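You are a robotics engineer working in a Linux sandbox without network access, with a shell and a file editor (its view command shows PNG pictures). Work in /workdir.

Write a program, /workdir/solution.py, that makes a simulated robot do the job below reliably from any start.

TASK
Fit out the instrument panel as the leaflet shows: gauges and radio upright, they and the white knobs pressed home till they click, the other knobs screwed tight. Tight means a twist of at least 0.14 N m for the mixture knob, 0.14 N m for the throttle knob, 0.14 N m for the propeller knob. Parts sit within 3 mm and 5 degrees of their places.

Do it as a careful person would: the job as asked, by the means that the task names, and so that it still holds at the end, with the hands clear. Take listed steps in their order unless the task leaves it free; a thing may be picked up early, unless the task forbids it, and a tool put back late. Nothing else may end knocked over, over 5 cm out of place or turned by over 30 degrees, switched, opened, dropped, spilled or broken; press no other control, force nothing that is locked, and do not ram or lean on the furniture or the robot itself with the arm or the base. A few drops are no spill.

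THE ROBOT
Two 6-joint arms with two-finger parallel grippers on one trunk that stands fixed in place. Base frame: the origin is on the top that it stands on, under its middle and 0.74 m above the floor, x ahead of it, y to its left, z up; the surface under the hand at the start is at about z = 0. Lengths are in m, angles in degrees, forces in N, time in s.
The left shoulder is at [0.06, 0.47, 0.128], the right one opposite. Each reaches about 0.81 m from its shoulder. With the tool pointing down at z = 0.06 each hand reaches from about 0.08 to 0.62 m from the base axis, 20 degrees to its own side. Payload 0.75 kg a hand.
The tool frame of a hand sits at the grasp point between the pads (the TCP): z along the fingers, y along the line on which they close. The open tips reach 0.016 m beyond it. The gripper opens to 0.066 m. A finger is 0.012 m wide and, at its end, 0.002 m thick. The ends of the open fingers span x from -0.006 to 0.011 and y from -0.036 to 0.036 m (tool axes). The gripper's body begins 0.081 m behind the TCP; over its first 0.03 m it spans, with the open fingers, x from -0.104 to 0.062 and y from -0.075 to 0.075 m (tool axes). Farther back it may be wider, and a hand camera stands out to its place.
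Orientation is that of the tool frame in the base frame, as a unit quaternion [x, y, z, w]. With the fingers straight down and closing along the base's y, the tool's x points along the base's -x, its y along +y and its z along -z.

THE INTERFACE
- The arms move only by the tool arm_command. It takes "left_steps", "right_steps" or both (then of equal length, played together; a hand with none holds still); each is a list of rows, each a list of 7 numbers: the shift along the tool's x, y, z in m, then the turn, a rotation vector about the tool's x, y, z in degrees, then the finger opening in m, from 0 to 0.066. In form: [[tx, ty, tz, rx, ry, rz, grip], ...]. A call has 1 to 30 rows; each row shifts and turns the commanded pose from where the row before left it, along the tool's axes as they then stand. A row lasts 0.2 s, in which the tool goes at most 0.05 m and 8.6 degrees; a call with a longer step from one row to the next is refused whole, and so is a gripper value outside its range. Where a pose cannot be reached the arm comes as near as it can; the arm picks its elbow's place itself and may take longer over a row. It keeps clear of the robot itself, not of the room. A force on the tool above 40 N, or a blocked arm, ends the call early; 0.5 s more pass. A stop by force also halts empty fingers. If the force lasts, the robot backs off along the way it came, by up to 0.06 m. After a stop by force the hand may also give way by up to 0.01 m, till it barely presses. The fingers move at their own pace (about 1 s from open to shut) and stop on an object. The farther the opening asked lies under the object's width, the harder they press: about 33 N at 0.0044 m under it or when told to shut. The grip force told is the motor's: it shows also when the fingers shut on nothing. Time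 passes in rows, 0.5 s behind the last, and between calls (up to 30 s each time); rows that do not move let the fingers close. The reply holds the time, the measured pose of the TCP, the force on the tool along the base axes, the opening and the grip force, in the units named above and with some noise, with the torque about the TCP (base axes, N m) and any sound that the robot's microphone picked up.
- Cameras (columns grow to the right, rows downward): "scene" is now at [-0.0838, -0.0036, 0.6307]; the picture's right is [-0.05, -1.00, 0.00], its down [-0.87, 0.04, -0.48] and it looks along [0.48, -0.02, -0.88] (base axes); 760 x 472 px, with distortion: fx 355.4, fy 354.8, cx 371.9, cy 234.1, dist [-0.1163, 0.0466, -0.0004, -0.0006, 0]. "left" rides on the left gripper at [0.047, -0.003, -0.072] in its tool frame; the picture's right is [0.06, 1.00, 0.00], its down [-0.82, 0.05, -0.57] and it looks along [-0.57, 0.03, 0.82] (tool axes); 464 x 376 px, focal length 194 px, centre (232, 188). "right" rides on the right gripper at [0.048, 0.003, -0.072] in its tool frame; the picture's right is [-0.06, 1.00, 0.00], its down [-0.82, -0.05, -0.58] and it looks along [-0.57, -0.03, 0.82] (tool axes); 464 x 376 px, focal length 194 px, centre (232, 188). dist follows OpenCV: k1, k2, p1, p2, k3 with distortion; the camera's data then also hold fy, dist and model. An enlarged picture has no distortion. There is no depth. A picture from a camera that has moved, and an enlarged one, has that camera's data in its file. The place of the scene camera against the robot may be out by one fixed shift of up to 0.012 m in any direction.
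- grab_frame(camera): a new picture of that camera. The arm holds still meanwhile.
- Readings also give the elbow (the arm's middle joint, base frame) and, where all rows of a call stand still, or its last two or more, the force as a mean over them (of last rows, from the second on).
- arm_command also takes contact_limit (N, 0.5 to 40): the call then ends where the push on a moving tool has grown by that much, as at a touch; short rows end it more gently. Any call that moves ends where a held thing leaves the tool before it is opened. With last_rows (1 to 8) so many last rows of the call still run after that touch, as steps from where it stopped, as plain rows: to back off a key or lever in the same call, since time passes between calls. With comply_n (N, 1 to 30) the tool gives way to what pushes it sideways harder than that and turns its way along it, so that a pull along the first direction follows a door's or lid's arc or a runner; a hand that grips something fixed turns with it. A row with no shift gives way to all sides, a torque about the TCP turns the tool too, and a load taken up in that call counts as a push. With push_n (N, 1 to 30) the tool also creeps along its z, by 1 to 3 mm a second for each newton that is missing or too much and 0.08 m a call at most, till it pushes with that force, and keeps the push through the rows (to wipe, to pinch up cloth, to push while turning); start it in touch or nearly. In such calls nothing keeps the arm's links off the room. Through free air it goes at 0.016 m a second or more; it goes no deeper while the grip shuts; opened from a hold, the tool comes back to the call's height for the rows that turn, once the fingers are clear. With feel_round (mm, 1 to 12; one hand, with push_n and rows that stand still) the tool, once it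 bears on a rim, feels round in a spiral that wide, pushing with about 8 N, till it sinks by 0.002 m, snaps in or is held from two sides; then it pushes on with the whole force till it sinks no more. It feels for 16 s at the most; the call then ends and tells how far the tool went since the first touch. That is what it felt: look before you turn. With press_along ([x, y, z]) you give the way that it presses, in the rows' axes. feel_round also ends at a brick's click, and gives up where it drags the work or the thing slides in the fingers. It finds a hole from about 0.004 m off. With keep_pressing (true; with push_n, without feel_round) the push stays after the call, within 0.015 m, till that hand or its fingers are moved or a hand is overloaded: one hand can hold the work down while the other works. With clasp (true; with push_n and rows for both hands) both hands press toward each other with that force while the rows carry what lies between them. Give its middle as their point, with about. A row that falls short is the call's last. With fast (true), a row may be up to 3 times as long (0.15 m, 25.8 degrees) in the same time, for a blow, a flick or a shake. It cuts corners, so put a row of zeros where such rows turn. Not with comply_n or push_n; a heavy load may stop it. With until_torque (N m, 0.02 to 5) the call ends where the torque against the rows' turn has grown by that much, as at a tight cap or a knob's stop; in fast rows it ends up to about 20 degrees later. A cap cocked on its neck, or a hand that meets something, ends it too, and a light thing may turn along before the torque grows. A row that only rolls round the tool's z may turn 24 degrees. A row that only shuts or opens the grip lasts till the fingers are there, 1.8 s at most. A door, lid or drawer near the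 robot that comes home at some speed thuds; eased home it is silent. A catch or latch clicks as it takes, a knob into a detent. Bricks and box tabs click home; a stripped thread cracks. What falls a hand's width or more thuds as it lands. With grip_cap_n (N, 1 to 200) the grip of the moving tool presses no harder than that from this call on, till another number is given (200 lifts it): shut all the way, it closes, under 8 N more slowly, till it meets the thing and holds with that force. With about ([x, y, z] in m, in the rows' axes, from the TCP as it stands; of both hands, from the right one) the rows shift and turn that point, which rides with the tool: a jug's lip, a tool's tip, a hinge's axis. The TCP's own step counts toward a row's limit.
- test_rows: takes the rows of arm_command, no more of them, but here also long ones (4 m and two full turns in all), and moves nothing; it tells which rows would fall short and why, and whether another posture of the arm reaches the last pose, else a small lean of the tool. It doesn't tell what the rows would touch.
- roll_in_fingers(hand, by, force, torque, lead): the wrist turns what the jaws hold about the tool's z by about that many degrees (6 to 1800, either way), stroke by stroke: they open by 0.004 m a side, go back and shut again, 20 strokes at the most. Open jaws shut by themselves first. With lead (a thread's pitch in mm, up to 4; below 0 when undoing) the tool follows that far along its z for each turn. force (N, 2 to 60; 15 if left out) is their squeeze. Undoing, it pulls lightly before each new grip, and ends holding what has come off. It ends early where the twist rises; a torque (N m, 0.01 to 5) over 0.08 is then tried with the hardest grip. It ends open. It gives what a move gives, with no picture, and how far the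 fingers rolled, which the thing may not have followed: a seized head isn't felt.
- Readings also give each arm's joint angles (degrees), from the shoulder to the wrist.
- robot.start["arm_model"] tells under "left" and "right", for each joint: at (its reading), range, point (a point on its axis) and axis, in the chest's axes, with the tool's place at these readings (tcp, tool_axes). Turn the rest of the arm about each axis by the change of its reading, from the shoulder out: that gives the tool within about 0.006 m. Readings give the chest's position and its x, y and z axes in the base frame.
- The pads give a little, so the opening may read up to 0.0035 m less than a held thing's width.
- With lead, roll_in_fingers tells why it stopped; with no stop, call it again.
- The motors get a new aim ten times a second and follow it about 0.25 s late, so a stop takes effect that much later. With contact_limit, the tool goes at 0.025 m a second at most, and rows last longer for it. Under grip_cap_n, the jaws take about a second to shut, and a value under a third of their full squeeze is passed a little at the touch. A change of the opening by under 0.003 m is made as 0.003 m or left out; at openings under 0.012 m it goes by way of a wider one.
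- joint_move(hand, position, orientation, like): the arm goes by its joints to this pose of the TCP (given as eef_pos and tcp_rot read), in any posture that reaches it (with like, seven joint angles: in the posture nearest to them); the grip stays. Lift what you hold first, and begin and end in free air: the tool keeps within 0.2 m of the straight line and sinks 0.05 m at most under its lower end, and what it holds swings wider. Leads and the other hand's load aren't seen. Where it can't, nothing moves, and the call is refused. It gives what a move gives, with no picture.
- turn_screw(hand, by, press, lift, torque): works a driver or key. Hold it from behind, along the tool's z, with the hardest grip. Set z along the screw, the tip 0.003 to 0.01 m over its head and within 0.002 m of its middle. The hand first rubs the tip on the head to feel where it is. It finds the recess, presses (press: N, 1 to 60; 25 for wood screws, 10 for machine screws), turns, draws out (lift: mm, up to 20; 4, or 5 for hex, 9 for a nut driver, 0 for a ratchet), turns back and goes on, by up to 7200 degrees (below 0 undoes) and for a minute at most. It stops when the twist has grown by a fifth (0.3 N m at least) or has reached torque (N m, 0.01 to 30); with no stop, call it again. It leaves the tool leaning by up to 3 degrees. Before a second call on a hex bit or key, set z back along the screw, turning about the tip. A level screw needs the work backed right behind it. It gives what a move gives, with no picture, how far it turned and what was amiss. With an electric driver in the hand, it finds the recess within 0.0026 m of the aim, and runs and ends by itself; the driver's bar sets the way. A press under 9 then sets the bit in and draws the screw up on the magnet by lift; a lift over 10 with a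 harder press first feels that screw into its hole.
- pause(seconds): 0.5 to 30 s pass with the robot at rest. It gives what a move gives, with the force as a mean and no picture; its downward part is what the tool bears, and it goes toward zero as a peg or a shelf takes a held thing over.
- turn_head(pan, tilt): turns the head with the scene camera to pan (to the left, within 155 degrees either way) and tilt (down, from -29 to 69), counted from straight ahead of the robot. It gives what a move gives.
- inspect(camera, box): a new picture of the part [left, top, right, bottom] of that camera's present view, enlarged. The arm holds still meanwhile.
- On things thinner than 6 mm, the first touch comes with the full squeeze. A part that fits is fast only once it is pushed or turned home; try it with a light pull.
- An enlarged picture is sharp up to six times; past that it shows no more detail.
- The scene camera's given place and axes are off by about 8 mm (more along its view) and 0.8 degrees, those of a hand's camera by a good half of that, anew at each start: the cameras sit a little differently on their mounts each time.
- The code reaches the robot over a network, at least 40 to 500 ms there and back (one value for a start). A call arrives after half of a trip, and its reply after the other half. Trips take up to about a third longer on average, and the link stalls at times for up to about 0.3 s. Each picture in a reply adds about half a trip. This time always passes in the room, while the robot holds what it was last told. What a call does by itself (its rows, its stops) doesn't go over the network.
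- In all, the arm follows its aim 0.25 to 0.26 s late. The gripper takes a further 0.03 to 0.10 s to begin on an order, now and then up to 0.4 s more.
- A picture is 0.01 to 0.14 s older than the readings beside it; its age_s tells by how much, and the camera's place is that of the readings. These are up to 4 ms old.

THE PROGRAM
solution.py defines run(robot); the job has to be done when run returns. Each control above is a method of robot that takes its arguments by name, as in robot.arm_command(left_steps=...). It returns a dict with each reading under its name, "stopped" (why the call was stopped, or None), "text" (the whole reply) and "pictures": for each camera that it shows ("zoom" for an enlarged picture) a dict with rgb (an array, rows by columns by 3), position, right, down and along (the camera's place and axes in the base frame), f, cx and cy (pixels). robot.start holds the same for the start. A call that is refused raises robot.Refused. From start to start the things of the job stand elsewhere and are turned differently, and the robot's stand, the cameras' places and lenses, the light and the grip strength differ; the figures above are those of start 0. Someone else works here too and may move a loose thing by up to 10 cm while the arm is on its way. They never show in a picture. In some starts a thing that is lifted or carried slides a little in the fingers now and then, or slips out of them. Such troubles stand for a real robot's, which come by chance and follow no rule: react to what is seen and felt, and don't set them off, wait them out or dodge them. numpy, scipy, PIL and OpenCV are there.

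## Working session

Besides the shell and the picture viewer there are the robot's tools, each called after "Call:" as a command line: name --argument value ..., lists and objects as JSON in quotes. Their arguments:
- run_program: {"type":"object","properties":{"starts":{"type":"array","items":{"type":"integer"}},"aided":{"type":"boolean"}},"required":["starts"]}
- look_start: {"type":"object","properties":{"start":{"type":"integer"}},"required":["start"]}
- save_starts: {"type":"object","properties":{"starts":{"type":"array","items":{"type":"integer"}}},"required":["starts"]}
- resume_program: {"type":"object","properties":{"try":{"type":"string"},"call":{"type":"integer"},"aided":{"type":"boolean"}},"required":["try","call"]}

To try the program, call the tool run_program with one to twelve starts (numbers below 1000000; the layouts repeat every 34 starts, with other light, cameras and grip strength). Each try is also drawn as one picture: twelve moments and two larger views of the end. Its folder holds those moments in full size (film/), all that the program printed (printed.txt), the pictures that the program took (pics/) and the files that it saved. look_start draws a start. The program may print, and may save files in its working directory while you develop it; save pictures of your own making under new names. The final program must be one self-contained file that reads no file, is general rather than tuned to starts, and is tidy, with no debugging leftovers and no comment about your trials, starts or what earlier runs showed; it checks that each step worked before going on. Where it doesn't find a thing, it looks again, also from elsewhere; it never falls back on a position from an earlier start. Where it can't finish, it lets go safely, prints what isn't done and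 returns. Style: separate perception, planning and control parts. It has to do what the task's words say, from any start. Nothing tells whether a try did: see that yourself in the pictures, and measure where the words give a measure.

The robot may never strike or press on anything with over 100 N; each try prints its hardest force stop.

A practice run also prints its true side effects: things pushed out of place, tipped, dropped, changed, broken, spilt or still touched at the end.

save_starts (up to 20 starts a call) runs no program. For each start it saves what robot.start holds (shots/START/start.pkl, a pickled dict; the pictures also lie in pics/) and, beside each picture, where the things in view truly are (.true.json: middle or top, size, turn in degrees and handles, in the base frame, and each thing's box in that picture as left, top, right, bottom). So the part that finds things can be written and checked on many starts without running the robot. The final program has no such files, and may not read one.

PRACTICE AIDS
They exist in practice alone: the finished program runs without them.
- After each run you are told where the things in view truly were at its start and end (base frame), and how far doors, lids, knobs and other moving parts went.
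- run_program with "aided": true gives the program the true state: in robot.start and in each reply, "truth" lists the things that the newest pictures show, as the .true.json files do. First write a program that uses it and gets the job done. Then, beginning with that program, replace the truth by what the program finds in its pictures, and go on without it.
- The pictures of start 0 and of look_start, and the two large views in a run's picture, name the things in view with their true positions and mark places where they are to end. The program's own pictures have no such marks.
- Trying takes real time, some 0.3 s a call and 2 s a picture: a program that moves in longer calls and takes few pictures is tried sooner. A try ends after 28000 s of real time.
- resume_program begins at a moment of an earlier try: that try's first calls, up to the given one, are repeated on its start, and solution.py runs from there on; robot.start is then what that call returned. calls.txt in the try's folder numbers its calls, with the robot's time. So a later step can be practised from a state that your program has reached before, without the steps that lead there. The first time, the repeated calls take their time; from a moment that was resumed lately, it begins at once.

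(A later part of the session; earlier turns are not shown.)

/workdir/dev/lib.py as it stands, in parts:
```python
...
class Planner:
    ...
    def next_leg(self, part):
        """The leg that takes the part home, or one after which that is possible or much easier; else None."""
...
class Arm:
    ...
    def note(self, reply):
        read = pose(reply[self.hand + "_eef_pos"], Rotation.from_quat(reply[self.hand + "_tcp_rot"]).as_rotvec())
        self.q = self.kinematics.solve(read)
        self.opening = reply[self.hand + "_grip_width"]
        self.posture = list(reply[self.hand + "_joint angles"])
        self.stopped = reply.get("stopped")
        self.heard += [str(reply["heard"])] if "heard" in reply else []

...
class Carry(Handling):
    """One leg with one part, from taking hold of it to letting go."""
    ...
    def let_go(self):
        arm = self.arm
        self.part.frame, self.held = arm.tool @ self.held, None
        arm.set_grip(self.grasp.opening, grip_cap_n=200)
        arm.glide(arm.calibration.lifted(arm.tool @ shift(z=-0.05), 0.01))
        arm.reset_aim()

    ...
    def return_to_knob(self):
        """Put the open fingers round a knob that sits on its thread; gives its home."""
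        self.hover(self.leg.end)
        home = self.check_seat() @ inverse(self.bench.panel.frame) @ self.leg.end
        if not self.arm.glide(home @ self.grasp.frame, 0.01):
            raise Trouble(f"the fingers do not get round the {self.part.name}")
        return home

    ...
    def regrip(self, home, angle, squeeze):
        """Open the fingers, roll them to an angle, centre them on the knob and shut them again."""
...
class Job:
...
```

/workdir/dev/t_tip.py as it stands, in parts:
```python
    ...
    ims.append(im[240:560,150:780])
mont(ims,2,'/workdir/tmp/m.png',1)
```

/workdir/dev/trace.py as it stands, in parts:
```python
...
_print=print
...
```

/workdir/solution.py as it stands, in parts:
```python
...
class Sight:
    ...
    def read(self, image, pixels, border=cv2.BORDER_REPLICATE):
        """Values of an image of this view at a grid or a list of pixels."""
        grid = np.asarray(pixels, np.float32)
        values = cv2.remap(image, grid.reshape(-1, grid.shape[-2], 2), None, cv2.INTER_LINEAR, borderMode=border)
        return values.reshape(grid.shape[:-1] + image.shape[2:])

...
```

View /workdir/runs/031_start58/film.png

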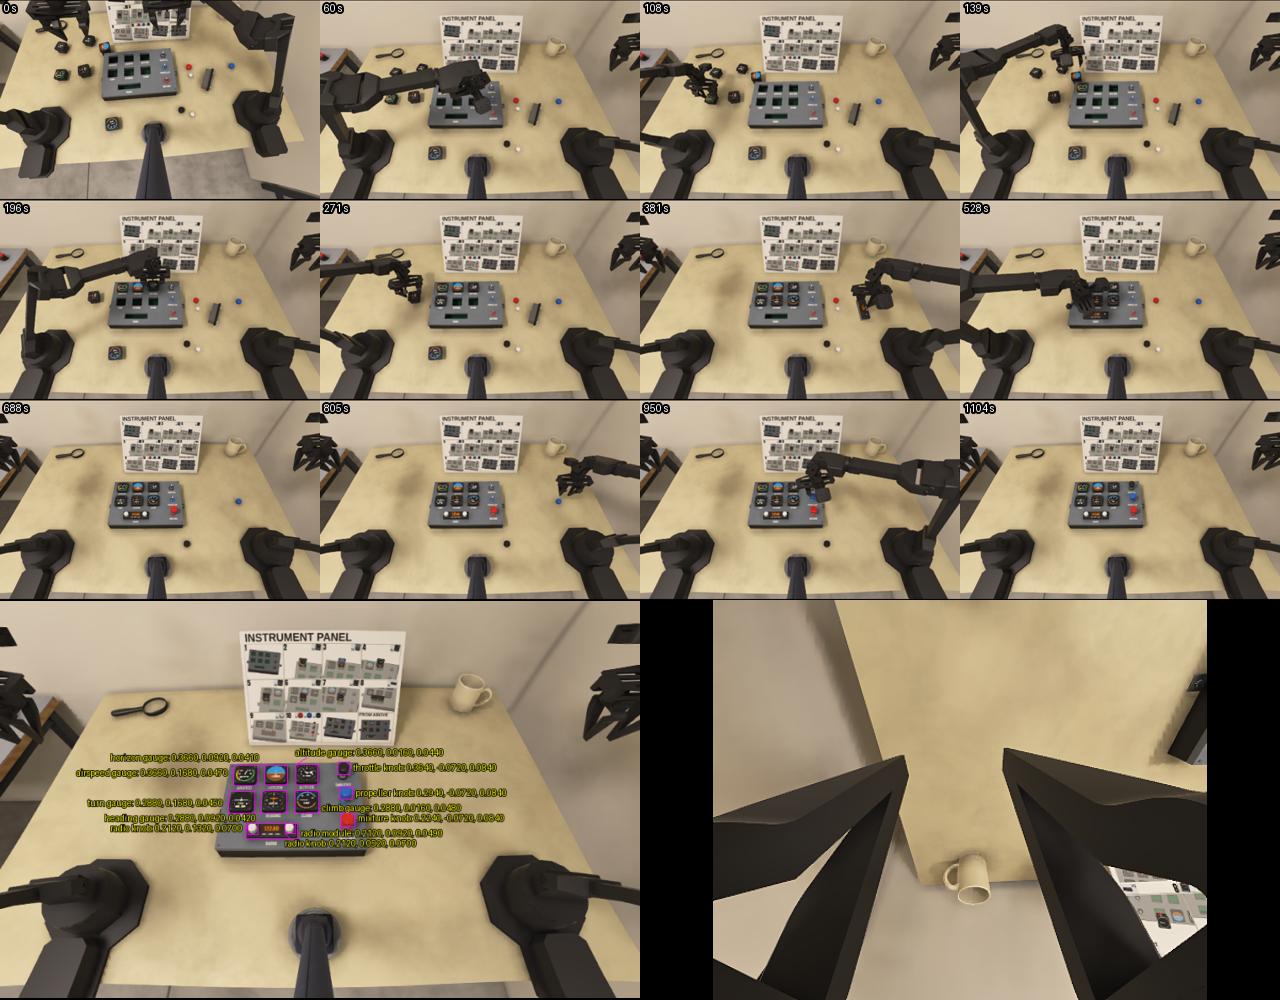

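```bash
cd /workdir/dev; cat build.py; grep -n "truth" trace.py | head -8 | cut -c1-200; cat > chk.py <<'E'
# after the job: twist each screw knob on in small steps, then back, and log torque against its true turn
_work=Job.work
def work(s):
    _work(s)
    for p in s.bench.parts:
        if not isinstance(p,ScrewKnob): continue
        try:
            c=Carry(p,s.planner.next_leg(p),s.scout,s.planner); arm=c.arm; home=c.return_to_knob(); c.regrip(home,min(max(arm.twist_angle,-100),100),200)
            def step(d):
                r=s.robot.arm_command(**{arm.hand+'_steps':[[0,0,0,0,0,d,0.0],[0]*7,[0]*7]}); arm.note(r)
                z=Rotation.from_quat(r[arm.hand+'_tcp_rot']).as_matrix()[:,2]
                t=[x for x in r['truth'] if x['name']==p.name]
                return '%.2f@%s'%(-np.dot(r[arm.hand+'_wrist_torque'],z),int(t[0]['yaw']) if t else '?')
            _print('CHK',p.name,'on',*[step(0.5 if k else 0) for k in range(9)],'back',*[step(-1) for k in range(9)])
            arm.aim=arm.q.copy(); c.let_go(); p.frame=s.bench.panel.frame@p.home
        except Trouble as e: _print('CHK',p.name,e)
Job.work=work
E
python3 build.py dev only=mixture,propeller,throttle chk.py
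```

```text
# build.py            -> dev/lib.py only
# build.py final      -> solution.py = src
# build.py dev [only=a,b] [resume=RUN:CALL] [extra.py ...]
import sys,glob,os,pickle,base64
os.chdir('/workdir')
parts=[open(f).read().strip('\n') for f in sorted(glob.glob('src/*.py'))]
def join(ps): return '\n\n\n'.join(ps)+'\n'
open('dev/lib.py','w').write(join(parts))
if len(sys.argv)>1:
    for a in sys.argv[1:]:
        if a=='dev': parts.append(open('dev/trace.py').read())
        elif a.startswith('only='): parts.append('ONLY=%r'%a[5:].split(','))
        elif a.startswith('resume='):
            r,c=a[7:].split(':'); d=glob.glob(f'runs/{r}*')[0]; S=pickle.load(open(d+'/states.pkl','rb'))
            b=base64.b64encode(S[int(c)]).decode(); parts.append('BASE[0]=%s\nSTATE="""\n%s"""'%(c,'\n'.join(b[i:i+100] for i in range(0,len(b),100))))
        elif a!='final': parts.append(open('dev/'+a).read())
    open('solution.py','w').write(join(parts))
7:        s.r=robot; s.items=[('start',{},s.strip(robot.start))]; s.Refused=robot.Refused; s.start=robot.start; s.truth={}; s.keep(robot.start); s.time=0
9:        for t in r.get('truth',[]) or []: s.truth[t['name']]=t
69:    T=[t for t in (LOG[0].items[-1][2].get('truth') or [])+list(LOG[0].truth.values()) if t['name'].split()[0]==part.name.split()[0] and 'radio knob'!=t['name']]
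70:    tr('    found',part.name,at(r),'truth',(T[0]['centre'],T[0]['yaw']) if T else ''); SIGHTS[-1].setdefault('fits',[]).append((part.name,r,r))
85:    st=dict(job.robot.start); st.pop('truth',None)
101:    r=_fa(part,*a); T=[t for t in (LOG[0].items[-1][2].get('truth') or []) if t['name'].split()[0]==part.name.split()[0] and 'radio knob'!=t['name']]
102:    tr('    askew',part.name,at(r),'truth',(T[0]['centre'],T[0]['yaw'],T[0]['tilt']) if T else ''); return r
```

Call:
run_program --starts '[58,64,65,60]' --aided true

```text
start 58: the program ran to its end; ended at 588 s after 329 calls; force stops 0; side effects: none; picture: runs/032_start58/film.png
truly, at the start (base frame, m): airspeed gauge middle [0.325, 0.44, 0.017], turned -94.0 degrees; horizon gauge middle [0.459, 0.22, 0.023], turned -168.0 degrees; altitude gauge middle [0.504, 0.467, 0.02], turned -106.0 degrees; turn gauge middle [0.534, 0.317, 0.018], turned -107.0 degrees; heading gauge middle [0.332, 0.317, 0.021], turned 9.0 degrees; climb gauge middle [0.057, 0.171, 0.015], turned 95.0 degrees; radio module middle [0.236, -0.279, 0.016], turned -24.0 degrees; radio knob middle [0.268, -0.199, 0.007], turned 146.0 degrees; radio knob middle [0.073, -0.172, 0.007], turned 156.0 degrees; mixture knob middle [0.316, -0.198, 0.01], turned -9.0 degrees; throttle knob middle [0.097, -0.127, 0.01], turned 10.0 degrees; propeller knob middle [0.307, -0.421, 0.01], turned -32.0 degrees; leaflet middle [0.609, -0.026, 0.133], turned -91.0 degrees
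truly, at the end (base frame, m): airspeed gauge middle [0.325, 0.44, 0.017], turned -94.0 degrees; horizon gauge middle [0.459, 0.22, 0.023], turned -168.0 degrees; altitude gauge middle [0.504, 0.467, 0.02], turned -106.0 degrees; turn gauge middle [0.534, 0.317, 0.018], turned -107.0 degrees; heading gauge middle [0.332, 0.317, 0.021], turned 9.0 degrees; climb gauge middle [0.057, 0.171, 0.015], turned 95.0 degrees; radio module middle [0.236, -0.279, 0.016], turned -24.0 degrees; radio knob middle [0.268, -0.199, 0.007], turned 146.0 degrees; radio knob middle [0.073, -0.172, 0.007], turned 156.0 degrees; mixture knob middle [0.224, -0.072, 0.084], turned 83.0 degrees; throttle knob middle [0.364, -0.072, 0.084], turned 79.0 degrees; propeller knob middle [0.294, -0.072, 0.084], turned 119.0 degrees; leaflet middle [0.609, -0.026, 0.133], turned -91.0 degrees
CHK mixture knob on 0.00@81 0.19@81 0.25@81 0.39@81 0.39@81 0.53@81 0.61@81 0.66@81 0.63@81 back 0.36@81 0.21@81 -0.06@81 -0.13@81 -0.14@81 -0.16@81 -0.25@82 -0.23@82 -0.23@83
CHK propeller knob on -0.03@115 0.09@115 0.26@115 0.31@115 0.41@115 0.43@115 0.38@115 0.55@115 0.54@115 back 0.38@115 0.14@115 -0.08@115 -0.25@115 -0.31@116 -0.33@117 -0.34@118 -0.27@118 -0.29@119
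CHK throttle knob on -0.08@71 -0.03@71 0.12@71 0.22@71 0.19@71 0.28@71 0.29@71 0.21@71 0.15@71 back -0.02@71 -0.28@71 -0.31@72 -0.26@73 -0.27@74 -0.34@75 -0.29@77 -0.32@77 -0.31@79

start 64: the program ran to its end; ended at 609 s after 352 calls; force stops 0; side effects: none; picture: runs/032_start64/film.png
truly, at the start (base frame, m): airspeed gauge middle [0.439, 0.191, 0.017], turned 80.0 degrees; horizon gauge middle [0.237, 0.438, 0.023], turned -148.0 degrees; altitude gauge middle [0.346, 0.215, 0.02], turned 24.0 degrees; turn gauge middle [0.067, 0.24, 0.018], turned 98.0 degrees; heading gauge middle [0.185, 0.201, 0.021], turned 149.0 degrees; climb gauge middle [0.466, 0.091, 0.015], turned -170.0 degrees; radio module middle [0.32, -0.357, 0.016], turned -63.0 degrees; radio knob middle [0.056, -0.089, 0.007], turned -150.0 degrees; radio knob middle [0.461, -0.115, 0.007], turned -92.0 degrees; mixture knob middle [0.191, -0.383, 0.01], turned -138.0 degrees; throttle knob middle [0.494, -0.397, 0.01], turned -125.0 degrees; propeller knob middle [0.196, -0.263, 0.01], turned 83.0 degrees; leaflet middle [0.636, 0.076, 0.133], turned -92.0 degrees
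truly, at the end (base frame, m): airspeed gauge middle [0.439, 0.191, 0.017], turned 80.0 degrees; horizon gauge middle [0.237, 0.438, 0.023], turned -148.0 degrees; altitude gauge middle [0.346, 0.215, 0.02], turned 24.0 degrees; turn gauge middle [0.067, 0.24, 0.018], turned 98.0 degrees; heading gauge middle [0.185, 0.201, 0.021], turned 149.0 degrees; climb gauge middle [0.466, 0.091, 0.015], turned -170.0 degrees; radio module middle [0.32, -0.357, 0.016], turned -63.0 degrees; radio knob middle [0.056, -0.089, 0.007], turned -150.0 degrees; radio knob middle [0.461, -0.115, 0.007], turned -92.0 degrees; mixture knob middle [0.224, -0.172, 0.084], turned -15.0 degrees; throttle knob middle [0.364, -0.172, 0.084], turned 1.0 degrees; propeller knob middle [0.294, -0.172, 0.084], turned -28.0 degrees; leaflet middle [0.636, 0.076, 0.133], turned -92.0 degrees
CHK mixture knob on 0.00@-19 0.10@-19 0.21@-19 0.40@-19 0.47@-19 0.49@-19 0.48@-19 0.44@-19 0.46@-19 back 0.22@-19 0.01@-19 -0.09@-19 -0.21@-18 -0.19@-17 -0.29@-17 -0.26@-16 -0.33@-16 -0.26@-15
CHK propeller knob on -0.04@-35 -0.07@-35 0.06@-35 0.16@-35 0.19@-35 0.19@-35 0.21@-35 0.27@-35 0.26@-35 back 0.03@-35 -0.21@-35 -0.27@-34 -0.29@-33 -0.27@-32 -0.26@-31 -0.27@-30 -0.26@-29 -0.23@-28
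CHK throttle knob on -0.05@-5 0.07@-5 0.15@-5 0.24@-5 0.37@-5 0.36@-5 0.45@-5 0.46@-5 0.44@-5 back 0.26@-5 -0.07@-5 -0.20@-5 -0.29@-4 -0.24@-3 -0.26@-2 -0.26@-1 -0.24@0 -0.27@1

start 65: the program ran to its end; ended at 674 s after 349 calls; force stops 0; side effects: none; picture: runs/032_start65/film.png
truly, at the start (base frame, m): airspeed gauge middle [0.353, 0.101, 0.017], turned -114.0 degrees; horizon gauge middle [0.232, 0.087, 0.023], turned 94.0 degrees; altitude gauge middle [0.148, 0.153, 0.02], turned 98.0 degrees; turn gauge middle [0.425, 0.274, 0.018], turned -20.0 degrees; heading gauge middle [0.271, 0.184, 0.021], turned 82.0 degrees; climb gauge middle [0.113, 0.073, 0.015], turned 8.0 degrees; radio module middle [0.38, -0.555, 0.016], turned -14.0 degrees; radio knob middle [0.095, -0.223, 0.007], turned 113.0 degrees; radio knob middle [0.164, -0.364, 0.007], turned -1.0 degrees; mixture knob middle [0.418, -0.374, 0.01], turned -9.0 degrees; throttle knob middle [0.125, -0.092, 0.01], turned -20.0 degrees; propeller knob middle [0.166, -0.546, 0.01], turned -108.0 degrees; leaflet middle [0.587, -0.198, 0.133], turned -87.0 degrees
truly, at the end (base frame, m): airspeed gauge middle [0.353, 0.101, 0.017], turned -114.0 degrees; horizon gauge middle [0.232, 0.087, 0.023], turned 94.0 degrees; altitude gauge middle [0.148, 0.153, 0.02], turned 98.0 degrees; turn gauge middle [0.425, 0.274, 0.018], turned -20.0 degrees; heading gauge middle [0.271, 0.184, 0.021], turned 82.0 degrees; climb gauge middle [0.113, 0.073, 0.015], turned 8.0 degrees; radio module middle [0.38, -0.555, 0.016], turned -14.0 degrees; radio knob middle [0.095, -0.223, 0.007], turned 113.0 degrees; radio knob middle [0.164, -0.364, 0.007], turned -1.0 degrees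; mixture knob middle [0.224, -0.272, 0.084], turned 47.0 degrees; throttle knob middle [0.364, -0.272, 0.084], turned 106.0 degrees; propeller knob middle [0.294, -0.272, 0.084], turned 80.0 degrees; leaflet middle [0.587, -0.198, 0.133], turned -87.0 degrees
CHK mixture knob on -0.08@44 0.02@44 0.11@44 0.21@44 0.35@44 0.42@44 0.52@44 0.54@44 0.63@44 back 0.41@44 0.10@44 -0.13@44 -0.22@44 -0.26@45 -0.37@46 -0.23@46 -0.33@47 -0.25@48
CHK propeller knob on -0.14@74 -0.03@74 0.08@74 0.19@74 0.19@74 0.20@74 0.29@74 0.28@74 0.28@74 back 0.09@74 -0.24@74 -0.29@75 -0.24@76 -0.32@76 -0.24@77 -0.27@78 -0.31@79 -0.23@80
CHK throttle knob on -0.03@102 0.11@102 0.21@102 0.25@102 0.32@102 0.43@102 0.45@102 0.40@102 0.40@102 back 0.09@102 -0.07@102 -0.26@102 -0.27@103 -0.37@104 -0.29@105 -0.32@105 -0.25@106 -0.33@106

start 60: the program ran to its end; ended at 646 s after 380 calls; force stops 0; side effects: none; picture: runs/032_start60/film.png
truly, at the start (base frame, m): airspeed gauge middle [0.148, 0.195, 0.017], turned -28.0 degrees; horizon gauge middle [0.57, 0.268, 0.023], turned -22.0 degrees; altitude gauge middle [0.422, 0.175, 0.02], turned -178.0 degrees; turn gauge middle [0.266, 0.214, 0.018], turned 143.0 degrees; heading gauge middle [0.111, 0.295, 0.021], turned -36.0 degrees; climb gauge middle [0.262, 0.329, 0.015], turned -55.0 degrees; radio module middle [0.33, -0.49, 0.016], turned 50.0 degrees; radio knob middle [0.341, -0.277, 0.007], turned 27.0 degrees; radio knob middle [0.462, -0.028, 0.007], turned 28.0 degrees; mixture knob middle [0.48, -0.293, 0.01], turned 120.0 degrees; throttle knob middle [0.553, -0.313, 0.01], turned -105.0 degrees; propeller knob middle [0.126, -0.276, 0.01], turned -28.0 degrees; leaflet middle [0.641, -0.052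, 0.133], turned -93.0 degrees
truly, at the end (base frame, m): airspeed gauge middle [0.148, 0.195, 0.017], turned -28.0 degrees; horizon gauge middle [0.57, 0.268, 0.023], turned -22.0 degrees; altitude gauge middle [0.422, 0.175, 0.02], turned -178.0 degrees; turn gauge middle [0.266, 0.214, 0.018], turned 143.0 degrees; heading gauge middle [0.111, 0.295, 0.021], turned -36.0 degrees; climb gauge middle [0.262, 0.329, 0.015], turned -55.0 degrees; radio module middle [0.33, -0.49, 0.016], turned 50.0 degrees; radio knob middle [0.341, -0.277, 0.007], turned 27.0 degrees; radio knob middle [0.462, -0.028, 0.007], turned 28.0 degrees; mixture knob middle [0.224, -0.172, 0.084], turned -140.0 degrees; throttle knob middle [0.364, -0.172, 0.084], turned -8.0 degrees; propeller knob middle [0.294, -0.172, 0.084], turned 39.0 degrees; leaflet middle [0.641, -0.052, 0.133], turned -93.0 degrees
CHK mixture knob on 0.10@-146 0.00@-146 0.02@-146 0.15@-146 0.16@-146 0.09@-146 0.19@-146 0.15@-146 0.19@-146 back -0.02@-146 -0.21@-146 -0.30@-146 -0.29@-145 -0.31@-144 -0.31@-143 -0.30@-142 -0.31@-141 -0.34@-140
CHK propeller knob on -0.05@32 0.01@32 0.05@32 0.03@32 0.05@32 0.13@32 0.05@32 0.09@32 0.16@32 back -0.04@32 -0.26@32 -0.28@33 -0.30@34 -0.25@35 -0.31@36 -0.28@37 -0.28@38 -0.29@39
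CHK throttle knob on 0.10@-12 0.19@-12 0.25@-12 0.33@-12 0.36@-12 0.44@-12 0.45@-12 0.55@-12 0.54@-12 back 0.23@-12 0.01@-12 -0.23@-12 -0.34@-11 -0.30@-11 -0.33@-10 -0.32@-9 -0.28@-8 -0.30@-8
```

```bash
cd /workdir/dev; python3 build.py final; cd ..; python3 -c "import ast;ast.parse(open('solution.py').read())"; wc solution.py; grep -n -E "open\(|truth|pickle|print\(" solution.py | cut -c1-150; md5sum solution.py; cp solution.py dev/final_a.py; ls runs | sed 's/.*start//' | sort -n | uniq | tr '\n' ' '; ls shots | sort -n | tr '\n' ' '
```

```text
  2373  12737 128758 solution.py
167:    def footprint(self, frame):
248:        scale = sight.footprint(spot)
1493:            print(f"The {self.hand} arm keeps its old aim")
2168:                print("Trouble:", trouble)
2179:            print("Nothing is done:", trouble)
2183:            print(f"Not done: the {part.name}: {amiss}" if amiss else f"Fitted the {part.name}")
9c71fc2f1efa5d700dc48c4fb48530af  solution.py
0 1 2 3 4 5 6 7 8 9 10 11 12 13 14 15 16 17 19 20 22 26 34 35 36 38 41 42 44 45 51 52 54 55 57 58 59 60 61 62 63 64 65 66 67 88 0 1 2 3 4 5 6 7 8 9 10 11 12 13 14 15 16 17 18 19 20 21 22 23 24 25 26 27 28 29 30 31 32 33 
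```

Call:
run_program --starts '[102,103,104,105,106,107,108,109,110,111,112,113]'

```text
start 102: the program ran to its end; ended at 916 s after 674 calls; force stops 2, the hardest at 40 N; side effects: none; picture: runs/033_start102/film.png
truly, at the start (base frame, m): airspeed gauge middle [0.383, 0.33, 0.017], turned 105.0 degrees; horizon gauge middle [0.166, 0.201, 0.023], turned 134.0 degrees; altitude gauge middle [0.496, 0.338, 0.02], turned -138.0 degrees; turn gauge middle [0.454, -0.014, 0.018], turned 75.0 degrees; heading gauge middle [0.114, 0.301, 0.021], turned 45.0 degrees; climb gauge middle [0.399, 0.232, 0.015], turned 34.0 degrees; radio module middle [0.331, -0.331, 0.016], turned 145.0 degrees; radio knob middle [0.108, -0.123, 0.007], turned -165.0 degrees; radio knob middle [0.439, -0.18, 0.007], turned -163.0 degrees; mixture knob middle [0.083, 0.027, 0.01], turned 112.0 degrees; throttle knob middle [0.272, -0.465, 0.01], turned 157.0 degrees; propeller knob middle [0.183, -0.279, 0.01], turned -37.0 degrees; leaflet middle [0.625, -0.008, 0.133], turned -83.0 degrees
truly, at the end (base frame, m): airspeed gauge middle [0.366, 0.068, 0.047], turned -90.0 degrees; horizon gauge middle [0.366, -0.008, 0.041], turned -90.0 degrees; altitude gauge middle [0.366, -0.084, 0.044], turned -90.0 degrees; turn gauge middle [0.288, 0.068, 0.045], turned -90.0 degrees; heading gauge middle [0.288, -0.008, 0.042], turned -90.0 degrees; climb gauge middle [0.288, -0.084, 0.048], turned -90.0 degrees; radio module middle [0.212, -0.008, 0.049], turned -90.0 degrees; radio knob middle [0.212, 0.032, 0.07], turned 14.0 degrees; radio knob middle [0.212, -0.048, 0.07], turned 166.0 degrees; mixture knob middle [0.224, -0.172, 0.084],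 turned 76.0 degrees; throttle knob middle [0.364, -0.172, 0.084], turned -54.0 degrees; propeller knob middle [0.294, -0.172, 0.084], turned -159.0 degrees
Fitted the airspeed gauge
Fitted the horizon gauge
Fitted the altitude gauge
Fitted the turn gauge
Fitted the heading gauge
Fitted the climb gauge
Fitted the radio
Fitted the volume knob
Fitted the tuning knob
Fitted the mixture knob
Fitted the propeller knob
Fitted the throttle knob

start 103: the program ran to its end; ended at 1046 s after 704 calls; force stops 3, the hardest at 44 N; side effects: none; picture: runs/033_start103/film.png
truly, at the start (base frame, m): airspeed gauge middle [0.215, 0.129, 0.017], turned -74.0 degrees; horizon gauge middle [0.374, 0.128, 0.023], turned 128.0 degrees; altitude gauge middle [0.212, 0.302, 0.02], turned -24.0 degrees; turn gauge middle [0.103, -0.135, 0.018], turned -65.0 degrees; heading gauge middle [0.114, 0.257, 0.021], turned -24.0 degrees; climb gauge middle [0.256, 0.217, 0.015], turned 107.0 degrees; radio module middle [0.357, -0.518, 0.016], turned 108.0 degrees; radio knob middle [0.441, -0.186, 0.007], turned 78.0 degrees; radio knob middle [0.478, -0.267, 0.007], turned 164.0 degrees; mixture knob middle [0.396, -0.423, 0.01], turned 152.0 degrees; throttle knob middle [0.281, -0.578, 0.01], turned 162.0 degrees; propeller knob middle [0.154, -0.362, 0.01], turned -18.0 degrees; leaflet middle [0.626, -0.233, 0.133], turned -95.0 degrees
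truly, at the end (base frame, m): airspeed gauge middle [0.366, -0.032, 0.047], turned -90.0 degrees; horizon gauge middle [0.366, -0.108, 0.041], turned -90.0 degrees; altitude gauge middle [0.366, -0.184, 0.044], turned -90.0 degrees; turn gauge middle [0.288, -0.032, 0.045], turned -90.0 degrees; heading gauge middle [0.288, -0.108, 0.042], turned -90.0 degrees; climb gauge middle [0.288, -0.184, 0.048], turned -90.0 degrees; radio module middle [0.212, -0.108, 0.049], turned -90.0 degrees; radio knob middle [0.212, -0.148, 0.07], turned -135.0 degrees; radio knob middle [0.212, -0.068, 0.07], turned 162.0 degrees; mixture knob middle [0.224, -0.272, 0.084], turned -61.0 degrees; throttle knob middle [0.364, -0.272, 0.084], turned -50.0 degrees; propeller knob middle [0.294, -0.272, 0.084], turned -80.0 degrees
Fitted the airspeed gauge
Fitted the horizon gauge
Fitted the altitude gauge
Fitted the turn gauge
Fitted the heading gauge
Fitted the climb gauge
Fitted the radio
Fitted the volume knob
Fitted the tuning knob
Fitted the mixture knob
Fitted the propeller knob
Fitted the throttle knob

start 104: the program ran to its end; ended at 1197 s after 723 calls; force stops 3, the hardest at 40 N; side effects: none; picture: runs/033_start104/film.png
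truly, at the start (base frame, m): airspeed gauge middle [0.203, 0.38, 0.017], turned -46.0 degrees; horizon gauge middle [0.42, 0.429, 0.023], turned -6.0 degrees; altitude gauge middle [0.536, 0.513, 0.02], turned -166.0 degrees; turn gauge middle [0.459, 0.338, 0.018], turned 41.0 degrees; heading gauge middle [0.307, 0.412, 0.021], turned -78.0 degrees; climb gauge middle [0.217, 0.555, 0.015], turned -171.0 degrees; radio module middle [0.339, -0.24, 0.016], turned 3.0 degrees; radio knob middle [0.487, -0.22, 0.007], turned 161.0 degrees; radio knob middle [0.534, -0.082, 0.007], turned 39.0 degrees; mixture knob middle [0.486, -0.094, 0.01], turned 7.0 degrees; throttle knob middle [0.469, 0.006, 0.01], turned -106.0 degrees; propeller knob middle [0.08, -0.077, 0.01], turned 4.0 degrees; leaflet middle [0.64, 0.184, 0.133], turned -98.0 degrees
truly, at the end (base frame, m): airspeed gauge middle [0.366, 0.268, 0.047], turned -90.0 degrees; horizon gauge middle [0.366, 0.192, 0.041], turned -90.0 degrees; altitude gauge middle [0.366, 0.116, 0.044], turned -90.0 degrees; turn gauge middle [0.288, 0.268, 0.045], turned -90.0 degrees; heading gauge middle [0.288, 0.192, 0.042], turned -90.0 degrees; climb gauge middle [0.288, 0.116, 0.048], turned -90.0 degrees; radio module middle [0.212, 0.192, 0.049], turned -90.0 degrees; radio knob middle [0.212, 0.232, 0.07], turned -18.0 degrees; radio knob middle [0.212, 0.152, 0.07], turned -172.0 degrees; mixture knob middle [0.224, 0.028, 0.084], turned 148.0 degrees; throttle knob middle [0.364, 0.028, 0.084], turned 73.0 degrees; propeller knob middle [0.294, 0.028, 0.084], turned -150.0 degrees
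Trouble: the airspeed gauge is not where the hand expects it
Fitted the airspeed gauge
Fitted the horizon gauge
Fitted the altitude gauge
Fitted the turn gauge
Fitted the heading gauge
Trouble: the fingers do not hold the climb gauge
Trouble: the fingers do not get round the climb gauge
Fitted the climb gauge
Fitted the radio
Fitted the volume knob
Fitted the tuning knob
Fitted the mixture knob
Fitted the propeller knob
Fitted the throttle knob

start 105: the program ran to its end; ended at 929 s after 669 calls; force stops 3, the hardest at 43 N; side effects: none; picture: runs/033_start105/film.png
truly, at the start (base frame, m): airspeed gauge middle [0.445, 0.123, 0.017], turned -47.0 degrees; horizon gauge middle [0.028, -0.096, 0.023], turned 88.0 degrees; altitude gauge middle [0.322, 0.198, 0.02], turned -150.0 degrees; turn gauge middle [0.501, 0.266, 0.018], turned -104.0 degrees; heading gauge middle [0.135, 0.175, 0.021], turned -135.0 degrees; climb gauge middle [0.294, 0.292, 0.015], turned 7.0 degrees; radio module middle [0.251, -0.615, 0.016], turned 58.0 degrees; radio knob middle [0.063, -0.159, 0.007], turned 71.0 degrees; radio knob middle [0.139, -0.318, 0.007], turned 172.0 degrees; mixture knob middle [0.456, -0.232, 0.01], turned 108.0 degrees; throttle knob middle [0.347, -0.486, 0.01], turned -14.0 degrees; propeller knob middle [0.268, -0.392, 0.01], turned -41.0 degrees; leaflet middle [0.623, -0.034, 0.133], turned -91.0 degrees
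truly, at the end (base frame, m): airspeed gauge middle [0.366, -0.032, 0.047], turned -90.0 degrees; horizon gauge middle [0.366, -0.108, 0.041], turned -90.0 degrees; altitude gauge middle [0.366, -0.184, 0.044], turned -90.0 degrees; turn gauge middle [0.288, -0.032, 0.045], turned -90.0 degrees; heading gauge middle [0.288, -0.108, 0.042], turned -90.0 degrees; climb gauge middle [0.288, -0.184, 0.048], turned -90.0 degrees; radio module middle [0.212, -0.108, 0.049], turned -90.0 degrees; radio knob middle [0.212, -0.068, 0.07], turned -49.0 degrees; radio knob middle [0.212, -0.148, 0.07], turned -67.0 degrees; mixture knob middle [0.224, -0.272, 0.084], turned -102.0 degrees; throttle knob middle [0.364, -0.272, 0.084], turned 106.0 degrees; propeller knob middle [0.294, -0.272, 0.084], turned 79.0 degrees
Fitted the airspeed gauge
Fitted the horizon gauge
Trouble: the altitude gauge is not where the hand expects it
Fitted the altitude gauge
Fitted the turn gauge
Fitted the heading gauge
Fitted the climb gauge
Fitted the radio
Fitted the volume knob
Fitted the tuning knob
Fitted the mixture knob
Fitted the propeller knob
Fitted the throttle knob

start 106: the program ran to its end; ended at 922 s after 688 calls; force stops 6, the hardest at 40 N; side effects: none; picture: runs/033_start106/film.png
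truly, at the start (base frame, m): airspeed gauge middle [0.382, 0.288, 0.017], turned 134.0 degrees; horizon gauge middle [0.223, 0.311, 0.023], turned 70.0 degrees; altitude gauge middle [0.413, 0.455, 0.02], turned -32.0 degrees; turn gauge middle [0.545, 0.312, 0.018], turned -26.0 degrees; heading gauge middle [0.279, 0.456, 0.021], turned -145.0 degrees; climb gauge middle [0.108, 0.28, 0.015], turned -80.0 degrees; radio module middle [0.196, -0.347, 0.016], turned 83.0 degrees; radio knob middle [0.394, -0.17, 0.007], turned 45.0 degrees; radio knob middle [0.312, -0.225, 0.007], turned -78.0 degrees; mixture knob middle [0.451, -0.098, 0.01], turned -129.0 degrees; throttle knob middle [0.479, -0.15, 0.01], turned 23.0 degrees; propeller knob middle [0.178, -0.189, 0.01], turned -165.0 degrees; leaflet middle [0.633, -0.001, 0.133], turned -83.0 degrees
truly, at the end (base frame, m): airspeed gauge middle [0.366, 0.168, 0.047], turned -90.0 degrees; horizon gauge middle [0.366, 0.092, 0.041], turned -90.0 degrees; altitude gauge middle [0.366, 0.016, 0.044], turned -90.0 degrees; turn gauge middle [0.288, 0.168, 0.045], turned -90.0 degrees; heading gauge middle [0.288, 0.092, 0.042], turned -90.0 degrees; climb gauge middle [0.288, 0.016, 0.048], turned -90.0 degrees; radio module middle [0.212, 0.092, 0.049], turned -90.0 degrees; radio knob middle [0.212, 0.052, 0.07], turned -74.0 degrees; radio knob middle [0.212, 0.132, 0.07], turned -78.0 degrees; mixture knob middle [0.224, -0.072, 0.084], turned 21.0 degrees; throttle knob middle [0.364, -0.072, 0.084], turned 119.0 degrees; propeller knob middle [0.294, -0.072, 0.084], turned -137.0 degrees
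Fitted the airspeed gauge
Fitted the horizon gauge
Fitted the altitude gauge
Fitted the turn gauge
Fitted the heading gauge
Fitted the climb gauge
Fitted the radio
Fitted the volume knob
Fitted the tuning knob
Fitted the mixture knob
Fitted the propeller knob
Fitted the throttle knob

start 107: the program ran to its end; ended at 982 s after 596 calls; force stops 3, the hardest at 40 N; side effects: none; picture: runs/033_start107/film.png
truly, at the start (base frame, m): airspeed gauge middle [0.463, 0.02, 0.017], turned 7.0 degrees; horizon gauge middle [0.304, 0.523, 0.023], turned -5.0 degrees; altitude gauge middle [0.264, 0.322, 0.02], turned 137.0 degrees; turn gauge middle [0.122, 0.223, 0.018], turned -92.0 degrees; heading gauge middle [0.241, 0.439, 0.021], turned -167.0 degrees; climb gauge middle [0.594, 0.328, 0.015], turned -17.0 degrees; radio module middle [0.163, -0.246, 0.016], turned -129.0 degrees; radio knob middle [0.083, -0.332, 0.007], turned -118.0 degrees; radio knob middle [0.289, -0.242, 0.007], turned 126.0 degrees; mixture knob middle [0.327, -0.359, 0.01], turned -57.0 degrees; throttle knob middle [0.258, -0.332, 0.01], turned 53.0 degrees; propeller knob middle [0.491, -0.146, 0.01], turned -167.0 degrees; leaflet middle [0.636, 0.054, 0.133], turned -86.0 degrees
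truly, at the end (base frame, m): airspeed gauge middle [0.366, 0.168, 0.047], turned -91.0 degrees; horizon gauge middle [0.366, 0.092, 0.041], turned -90.0 degrees; altitude gauge middle [0.366, 0.016, 0.044], turned -90.0 degrees; turn gauge middle [0.288, 0.168, 0.045], turned -90.0 degrees; heading gauge middle [0.288, 0.092, 0.042], turned -90.0 degrees; climb gauge middle [0.288, 0.016, 0.048], turned -90.0 degrees; radio module middle [0.212, 0.092, 0.049], turned -90.0 degrees; radio knob middle [0.212, 0.132, 0.07], turned 64.0 degrees; radio knob middle [0.212, 0.052, 0.07], turned -114.0 degrees; mixture knob middle [0.224, -0.072, 0.084], turned 63.0 degrees; throttle knob middle [0.364, -0.072, 0.084], turned 176.0 degrees; propeller knob middle [0.294, -0.072, 0.084], turned -77.0 degrees
Fitted the airspeed gauge
Fitted the horizon gauge
Fitted the altitude gauge
Fitted the turn gauge
Fitted the heading gauge
Fitted the climb gauge
Fitted the radio
Fitted the volume knob
Fitted the tuning knob
Fitted the mixture knob
Fitted the propeller knob
Fitted the throttle knob

start 108: the program ran to its end; ended at 1007 s after 741 calls; force stops 7, the hardest at 40 N; side effects: none; picture: runs/033_start108/film.png
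truly, at the start (base frame, m): airspeed gauge middle [0.271, 0.369, 0.017], turned 106.0 degrees; horizon gauge middle [0.444, 0.327, 0.023], turned -124.0 degrees; altitude gauge middle [0.388, 0.412, 0.02], turned -77.0 degrees; turn gauge middle [0.333, 0.238, 0.018], turned -105.0 degrees; heading gauge middle [0.149, 0.286, 0.021], turned 101.0 degrees; climb gauge middle [0.242, 0.278, 0.015], turned 46.0 degrees; radio module middle [0.385, -0.382, 0.016], turned -120.0 degrees; radio knob middle [0.448, -0.065, 0.007], turned 109.0 degrees; radio knob middle [0.551, -0.294, 0.007], turned -134.0 degrees; mixture knob middle [0.149, -0.22, 0.01], turned -161.0 degrees; throttle knob middle [0.387, -0.267, 0.01], turned -70.0 degrees; propeller knob middle [0.125, 0.021, 0.01], turned 28.0 degrees; leaflet middle [0.606, 0.041, 0.133], turned -92.0 degrees
truly, at the end (base frame, m): airspeed gauge middle [0.366, 0.118, 0.047], turned -89.0 degrees; horizon gauge middle [0.366, 0.042, 0.041], turned -90.0 degrees; altitude gauge middle [0.366, -0.034, 0.044], turned -90.0 degrees; turn gauge middle [0.288, 0.118, 0.045], turned -90.0 degrees; heading gauge middle [0.288, 0.042, 0.042], turned -90.0 degrees; climb gauge middle [0.288, -0.034, 0.048], turned -90.0 degrees; radio module middle [0.212, 0.042, 0.049], turned -90.0 degrees; radio knob middle [0.212, 0.082, 0.07], turned -42.0 degrees; radio knob middle [0.212, 0.002, 0.07], turned -104.0 degrees; mixture knob middle [0.224, -0.122, 0.084], turned -72.0 degrees; throttle knob middle [0.364, -0.122, 0.084], turned 47.0 degrees; propeller knob middle [0.294, -0.122, 0.084], turned 149.0 degrees
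Fitted the airspeed gauge
Fitted the horizon gauge
Fitted the altitude gauge
Fitted the turn gauge
Fitted the heading gauge
Fitted the climb gauge
Fitted the radio
Fitted the volume knob
Fitted the tuning knob
Fitted the mixture knob
Fitted the propeller knob
Fitted the throttle knob

start 109: the program ran to its end; ended at 958 s after 693 calls; force stops 5, the hardest at 43 N; side effects: none; picture: runs/033_start109/film.png
truly, at the start (base frame, m): airspeed gauge middle [0.462, 0.311, 0.017], turned -56.0 degrees; horizon gauge middle [0.041, 0.114, 0.023], turned 74.0 degrees; altitude gauge middle [0.497, 0.141, 0.02], turned -98.0 degrees; turn gauge middle [0.185, 0.3, 0.018], turned -135.0 degrees; heading gauge middle [0.22, 0.417, 0.021], turned 146.0 degrees; climb gauge middle [0.297, 0.171, 0.015], turned -69.0 degrees; radio module middle [0.101, -0.237, 0.016], turned -174.0 degrees; radio knob middle [0.399, -0.268, 0.007], turned -163.0 degrees; radio knob middle [0.273, -0.274, 0.007], turned 97.0 degrees; mixture knob middle [0.367, -0.477, 0.01], turned -152.0 degrees; throttle knob middle [0.164, -0.313, 0.01], turned -122.0 degrees; propeller knob middle [0.201, -0.378, 0.01], turned 134.0 degrees; leaflet middle [0.6, -0.12, 0.133], turned -91.0 degrees
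truly, at the end (base frame, m): airspeed gauge middle [0.366, 0.068, 0.047], turned -90.0 degrees; horizon gauge middle [0.366, -0.008, 0.041], turned -90.0 degrees; altitude gauge middle [0.366, -0.084, 0.044], turned -90.0 degrees; turn gauge middle [0.288, 0.068, 0.045], turned -90.0 degrees; heading gauge middle [0.288, -0.008, 0.042], turned -90.0 degrees; climb gauge middle [0.288, -0.084, 0.048], turned -90.0 degrees; radio module middle [0.212, -0.008, 0.049], turned -90.0 degrees; radio knob middle [0.212, -0.048, 0.07], turned 77.0 degrees; radio knob middle [0.212, 0.032, 0.07], turned 4.0 degrees; mixture knob middle [0.224, -0.172, 0.084], turned 2.0 degrees; throttle knob middle [0.364, -0.172, 0.084], turned -61.0 degrees; propeller knob middle [0.294, -0.172, 0.084], turned -76.0 degrees
Trouble: the airspeed gauge is not where the hand expects it
Fitted the airspeed gauge
Fitted the horizon gauge
Fitted the altitude gauge
Fitted the turn gauge
Fitted the heading gauge
Fitted the climb gauge
Fitted the radio
Fitted the volume knob
Fitted the tuning knob
Fitted the mixture knob
Fitted the propeller knob
Fitted the throttle knob

start 110: the program ran to its end; ended at 1100 s after 698 calls; force stops 4, the hardest at 40 N; side effects: none; picture: runs/033_start110/film.png
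truly, at the start (base frame, m): airspeed gauge middle [0.136, 0.018, 0.017], turned 143.0 degrees; horizon gauge middle [0.475, 0.296, 0.023], turned 179.0 degrees; altitude gauge middle [0.458, 0.063, 0.02], turned 174.0 degrees; turn gauge middle [0.366, 0.193, 0.018], turned -26.0 degrees; heading gauge middle [0.14, 0.338, 0.021], turned 124.0 degrees; climb gauge middle [0.237, 0.186, 0.015], turned 13.0 degrees; radio module middle [0.406, -0.438, 0.016], turned 53.0 degrees; radio knob middle [0.322, -0.38, 0.007], turned 106.0 degrees; radio knob middle [0.449, -0.281, 0.007], turned -158.0 degrees; mixture knob middle [0.028, -0.149, 0.01], turned -83.0 degrees; throttle knob middle [0.249, -0.272, 0.01], turned -166.0 degrees; propeller knob middle [0.383, -0.256, 0.01], turned -136.0 degrees; leaflet middle [0.632, -0.059, 0.133], turned -92.0 degrees
truly, at the end (base frame, m): airspeed gauge middle [0.366, 0.068, 0.047], turned -90.0 degrees; horizon gauge middle [0.366, -0.008, 0.041], turned -90.0 degrees; altitude gauge middle [0.366, -0.084, 0.044], turned -90.0 degrees; turn gauge middle [0.288, 0.068, 0.045], turned -90.0 degrees; heading gauge middle [0.288, -0.008, 0.042], turned -90.0 degrees; climb gauge middle [0.288, -0.084, 0.048], turned -90.0 degrees; radio module middle [0.212, -0.008, 0.049], turned -90.0 degrees; radio knob middle [0.212, 0.032, 0.07], turned 73.0 degrees; radio knob middle [0.212, -0.048, 0.07], turned 148.0 degrees; mixture knob middle [0.224, -0.172, 0.084], turned 5.0 degrees; throttle knob middle [0.364, -0.172, 0.084], turned -42.0 degrees; propeller knob middle [0.294, -0.172, 0.084], turned -72.0 degrees
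Fitted the airspeed gauge
Fitted the horizon gauge
Fitted the altitude gauge
Fitted the turn gauge
Fitted the heading gauge
Fitted the climb gauge
Trouble: the radio is not where the hand expects it
Trouble: the radio lies otherwise than it seemed
Fitted the radio
Fitted the volume knob
Fitted the tuning knob
Fitted the mixture knob
Fitted the propeller knob
Trouble: the throttle knob is not where the hand expects it
Fitted the throttle knob

start 111: the program ran to its end; ended at 928 s after 698 calls; force stops 2, the hardest at 40 N; side effects: none; picture: runs/033_start111/film.png
truly, at the start (base frame, m): airspeed gauge middle [0.266, 0.384, 0.017], turned -149.0 degrees; horizon gauge middle [0.117, 0.18, 0.023], turned -62.0 degrees; altitude gauge middle [0.474, -0.049, 0.02], turned -115.0 degrees; turn gauge middle [0.497, 0.283, 0.018], turned 96.0 degrees; heading gauge middle [0.129, 0.298, 0.021], turned 87.0 degrees; climb gauge middle [0.219, 0.186, 0.015], turned -76.0 degrees; radio module middle [0.515, -0.335, 0.016], turned -178.0 degrees; radio knob middle [0.054, -0.232, 0.007], turned 97.0 degrees; radio knob middle [0.036, -0.354, 0.007], turned 43.0 degrees; mixture knob middle [0.083, -0.028, 0.01], turned 92.0 degrees; throttle knob middle [0.242, -0.354, 0.01], turned -39.0 degrees; propeller knob middle [0.187, -0.372, 0.01], turned -78.0 degrees; leaflet middle [0.658, -0.031, 0.133], turned -90.0 degrees
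truly, at the end (base frame, m): airspeed gauge middle [0.366, 0.068, 0.047], turned -90.0 degrees; horizon gauge middle [0.366, -0.008, 0.041], turned -90.0 degrees; altitude gauge middle [0.366, -0.084, 0.044], turned -90.0 degrees; turn gauge middle [0.288, 0.068, 0.045], turned -90.0 degrees; heading gauge middle [0.288, -0.008, 0.042], turned -90.0 degrees; climb gauge middle [0.288, -0.084, 0.048], turned -90.0 degrees; radio module middle [0.212, -0.008, 0.049], turned -90.0 degrees; radio knob middle [0.212, 0.032, 0.07], turned -30.0 degrees; radio knob middle [0.212, -0.048, 0.07], turned 105.0 degrees; mixture knob middle [0.224, -0.172, 0.084], turned 123.0 degrees; throttle knob middle [0.364, -0.172, 0.084], turned 50.0 degrees; propeller knob middle [0.294, -0.172, 0.084], turned 42.0 degrees
Fitted the airspeed gauge
Fitted the horizon gauge
Trouble: the altitude gauge is not where the hand expects it
Fitted the altitude gauge
Trouble: the left arm was stopped on its way
Fitted the turn gauge
Fitted the heading gauge
Fitted the climb gauge
Trouble: the right arm was stopped on its way
Fitted the radio
Fitted the volume knob
Fitted the tuning knob
Fitted the mixture knob
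Fitted the propeller knob
Fitted the throttle knob

start 112: the program ran to its end; ended at 915 s after 649 calls; force stops 3, the hardest at 40 N; side effects: none; picture: runs/033_start112/film.png
truly, at the start (base frame, m): airspeed gauge middle [0.517, 0.313, 0.017], turned -71.0 degrees; horizon gauge middle [0.121, -0.025, 0.023], turned 163.0 degrees; altitude gauge middle [0.447, 0.144, 0.02], turned 57.0 degrees; turn gauge middle [0.248, 0.452, 0.018], turned 28.0 degrees; heading gauge middle [0.12, 0.303, 0.021], turned -94.0 degrees; climb gauge middle [0.296, 0.301, 0.015], turned 30.0 degrees; radio module middle [0.235, -0.275, 0.016], turned 153.0 degrees; radio knob middle [0.338, -0.251, 0.007], turned -89.0 degrees; radio knob middle [0.415, -0.216, 0.007], turned -126.0 degrees; mixture knob middle [0.26, -0.443, 0.01], turned 62.0 degrees; throttle knob middle [0.388, -0.407, 0.01], turned -37.0 degrees; propeller knob middle [0.112, -0.158, 0.01], turned 114.0 degrees; leaflet middle [0.616, 0.025, 0.133], turned -84.0 degrees
truly, at the end (base frame, m): airspeed gauge middle [0.366, 0.118, 0.047], turned -90.0 degrees; horizon gauge middle [0.366, 0.042, 0.041], turned -90.0 degrees; altitude gauge middle [0.366, -0.034, 0.044], turned -90.0 degrees; turn gauge middle [0.288, 0.118, 0.045], turned -90.0 degrees; heading gauge middle [0.288, 0.042, 0.042], turned -90.0 degrees; climb gauge middle [0.288, -0.034, 0.048], turned -90.0 degrees; radio module middle [0.212, 0.042, 0.049], turned -90.0 degrees; radio knob middle [0.212, 0.002, 0.07], turned 33.0 degrees; radio knob middle [0.212, 0.082, 0.07], turned -6.0 degrees; mixture knob middle [0.224, -0.122, 0.084], turned -147.0 degrees; throttle knob middle [0.364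, -0.122, 0.084], turned 114.0 degrees; propeller knob middle [0.294, -0.122, 0.084], turned 81.0 degrees
Trouble: the airspeed gauge is not where the hand expects it
Trouble: no hand can take the airspeed gauge
Fitted the airspeed gauge
Fitted the horizon gauge
Fitted the altitude gauge
Fitted the turn gauge
Fitted the heading gauge
Fitted the climb gauge
Fitted the radio
Fitted the volume knob
Fitted the tuning knob
Fitted the mixture knob
Fitted the propeller knob
Fitted the throttle knob

start 113: the program ran to its end; ended at 906 s after 704 calls; force stops 2, the hardest at 40 N; side effects: none; picture: runs/033_start113/film.png
truly, at the start (base frame, m): airspeed gauge middle [0.319, 0.371, 0.017], turned -126.0 degrees; horizon gauge middle [0.099, 0.157, 0.023], turned -18.0 degrees; altitude gauge middle [0.449, 0.385, 0.02], turned -163.0 degrees; turn gauge middle [0.453, 0.269, 0.018], turned -39.0 degrees; heading gauge middle [0.229, 0.31, 0.021], turned -118.0 degrees; climb gauge middle [0.467, 0.027, 0.015], turned 82.0 degrees; radio module middle [0.431, -0.258, 0.016], turned 6.0 degrees; radio knob middle [0.197, -0.156, 0.007], turned 153.0 degrees; radio knob middle [0.451, -0.125, 0.007], turned -39.0 degrees; mixture knob middle [0.268, -0.326, 0.01], turned -124.0 degrees; throttle knob middle [0.457, -0.055, 0.01], turned -87.0 degrees; propeller knob middle [0.11, -0.231, 0.01], turned 25.0 degrees; leaflet middle [0.637, 0.002, 0.133], turned -95.0 degrees
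truly, at the end (base frame, m): airspeed gauge middle [0.366, 0.168, 0.047], turned -90.0 degrees; horizon gauge middle [0.366, 0.092, 0.041], turned -90.0 degrees; altitude gauge middle [0.366, 0.016, 0.044], turned -90.0 degrees; turn gauge middle [0.288, 0.168, 0.045], turned -90.0 degrees; heading gauge middle [0.288, 0.092, 0.042], turned -90.0 degrees; climb gauge middle [0.288, 0.016, 0.048], turned -90.0 degrees; radio module middle [0.212, 0.092, 0.049], turned -90.0 degrees; radio knob middle [0.212, 0.052, 0.07], turned 71.0 degrees; radio knob middle [0.212, 0.132, 0.07], turned 22.0 degrees; mixture knob middle [0.224, -0.072, 0.084], turned -5.0 degrees; throttle knob middle [0.364, -0.072, 0.084], turned 67.0 degrees; propeller knob middle [0.294, -0.072, 0.084], turned 85.0 degrees
Fitted the airspeed gauge
Fitted the horizon gauge
Trouble: the altitude gauge is not where the hand expects it
Fitted the altitude gauge
Fitted the turn gauge
Fitted the heading gauge
Fitted the climb gauge
Fitted the radio
Fitted the volume knob
Fitted the tuning knob
Fitted the mixture knob
Fitted the propeller knob
Fitted the throttle knob
```

```bash
cd /workdir/dev; ls ../runs/033_start102 ../runs/033_start102/film; cat > ends.py <<'E'
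import sys,glob,cv2,numpy as np
ims=[]
for d in sorted(glob.glob('/workdir/runs/'+sys.argv[1]+'_*')):
    f=sorted(glob.glob(d+'/film/*'),key=lambda f:[int(x) for x in __import__('re').findall(r'\d+',f.split('/')[-1])] or [-1])
    i=cv2.imread([x for x in f if x.split('/')[-1][0].isdigit()][-1]); h,w=i.shape[:2]
    i=cv2.resize(i[int(.2*h):int(.75*h),int(.2*w):int(.8*w)],(480,275)); cv2.putText(i,d.split('start')[-1],(4,20),0,0.7,(255,0,255),2); ims.append(i)
while len(ims)%4: ims.append(ims[0]*0)
cv2.imwrite('/workdir/tmp/m.png',np.vstack([np.hstack(ims[k:k+4]) for k in range(0,len(ims),4)]))
E
python3 ends.py 033
```

```text
../runs/033_start102:
calls.txt
film
film.png
pics
printed.txt
solution.py

../runs/033_start102/film:
00_0s.png
01_42s.png
02_85s.png
03_114s.png
04_165s.png
05_213s.png
06_305s.png
07_378s.png
08_514s.png
09_634s.png
10_832s.png
11_916s.png
```

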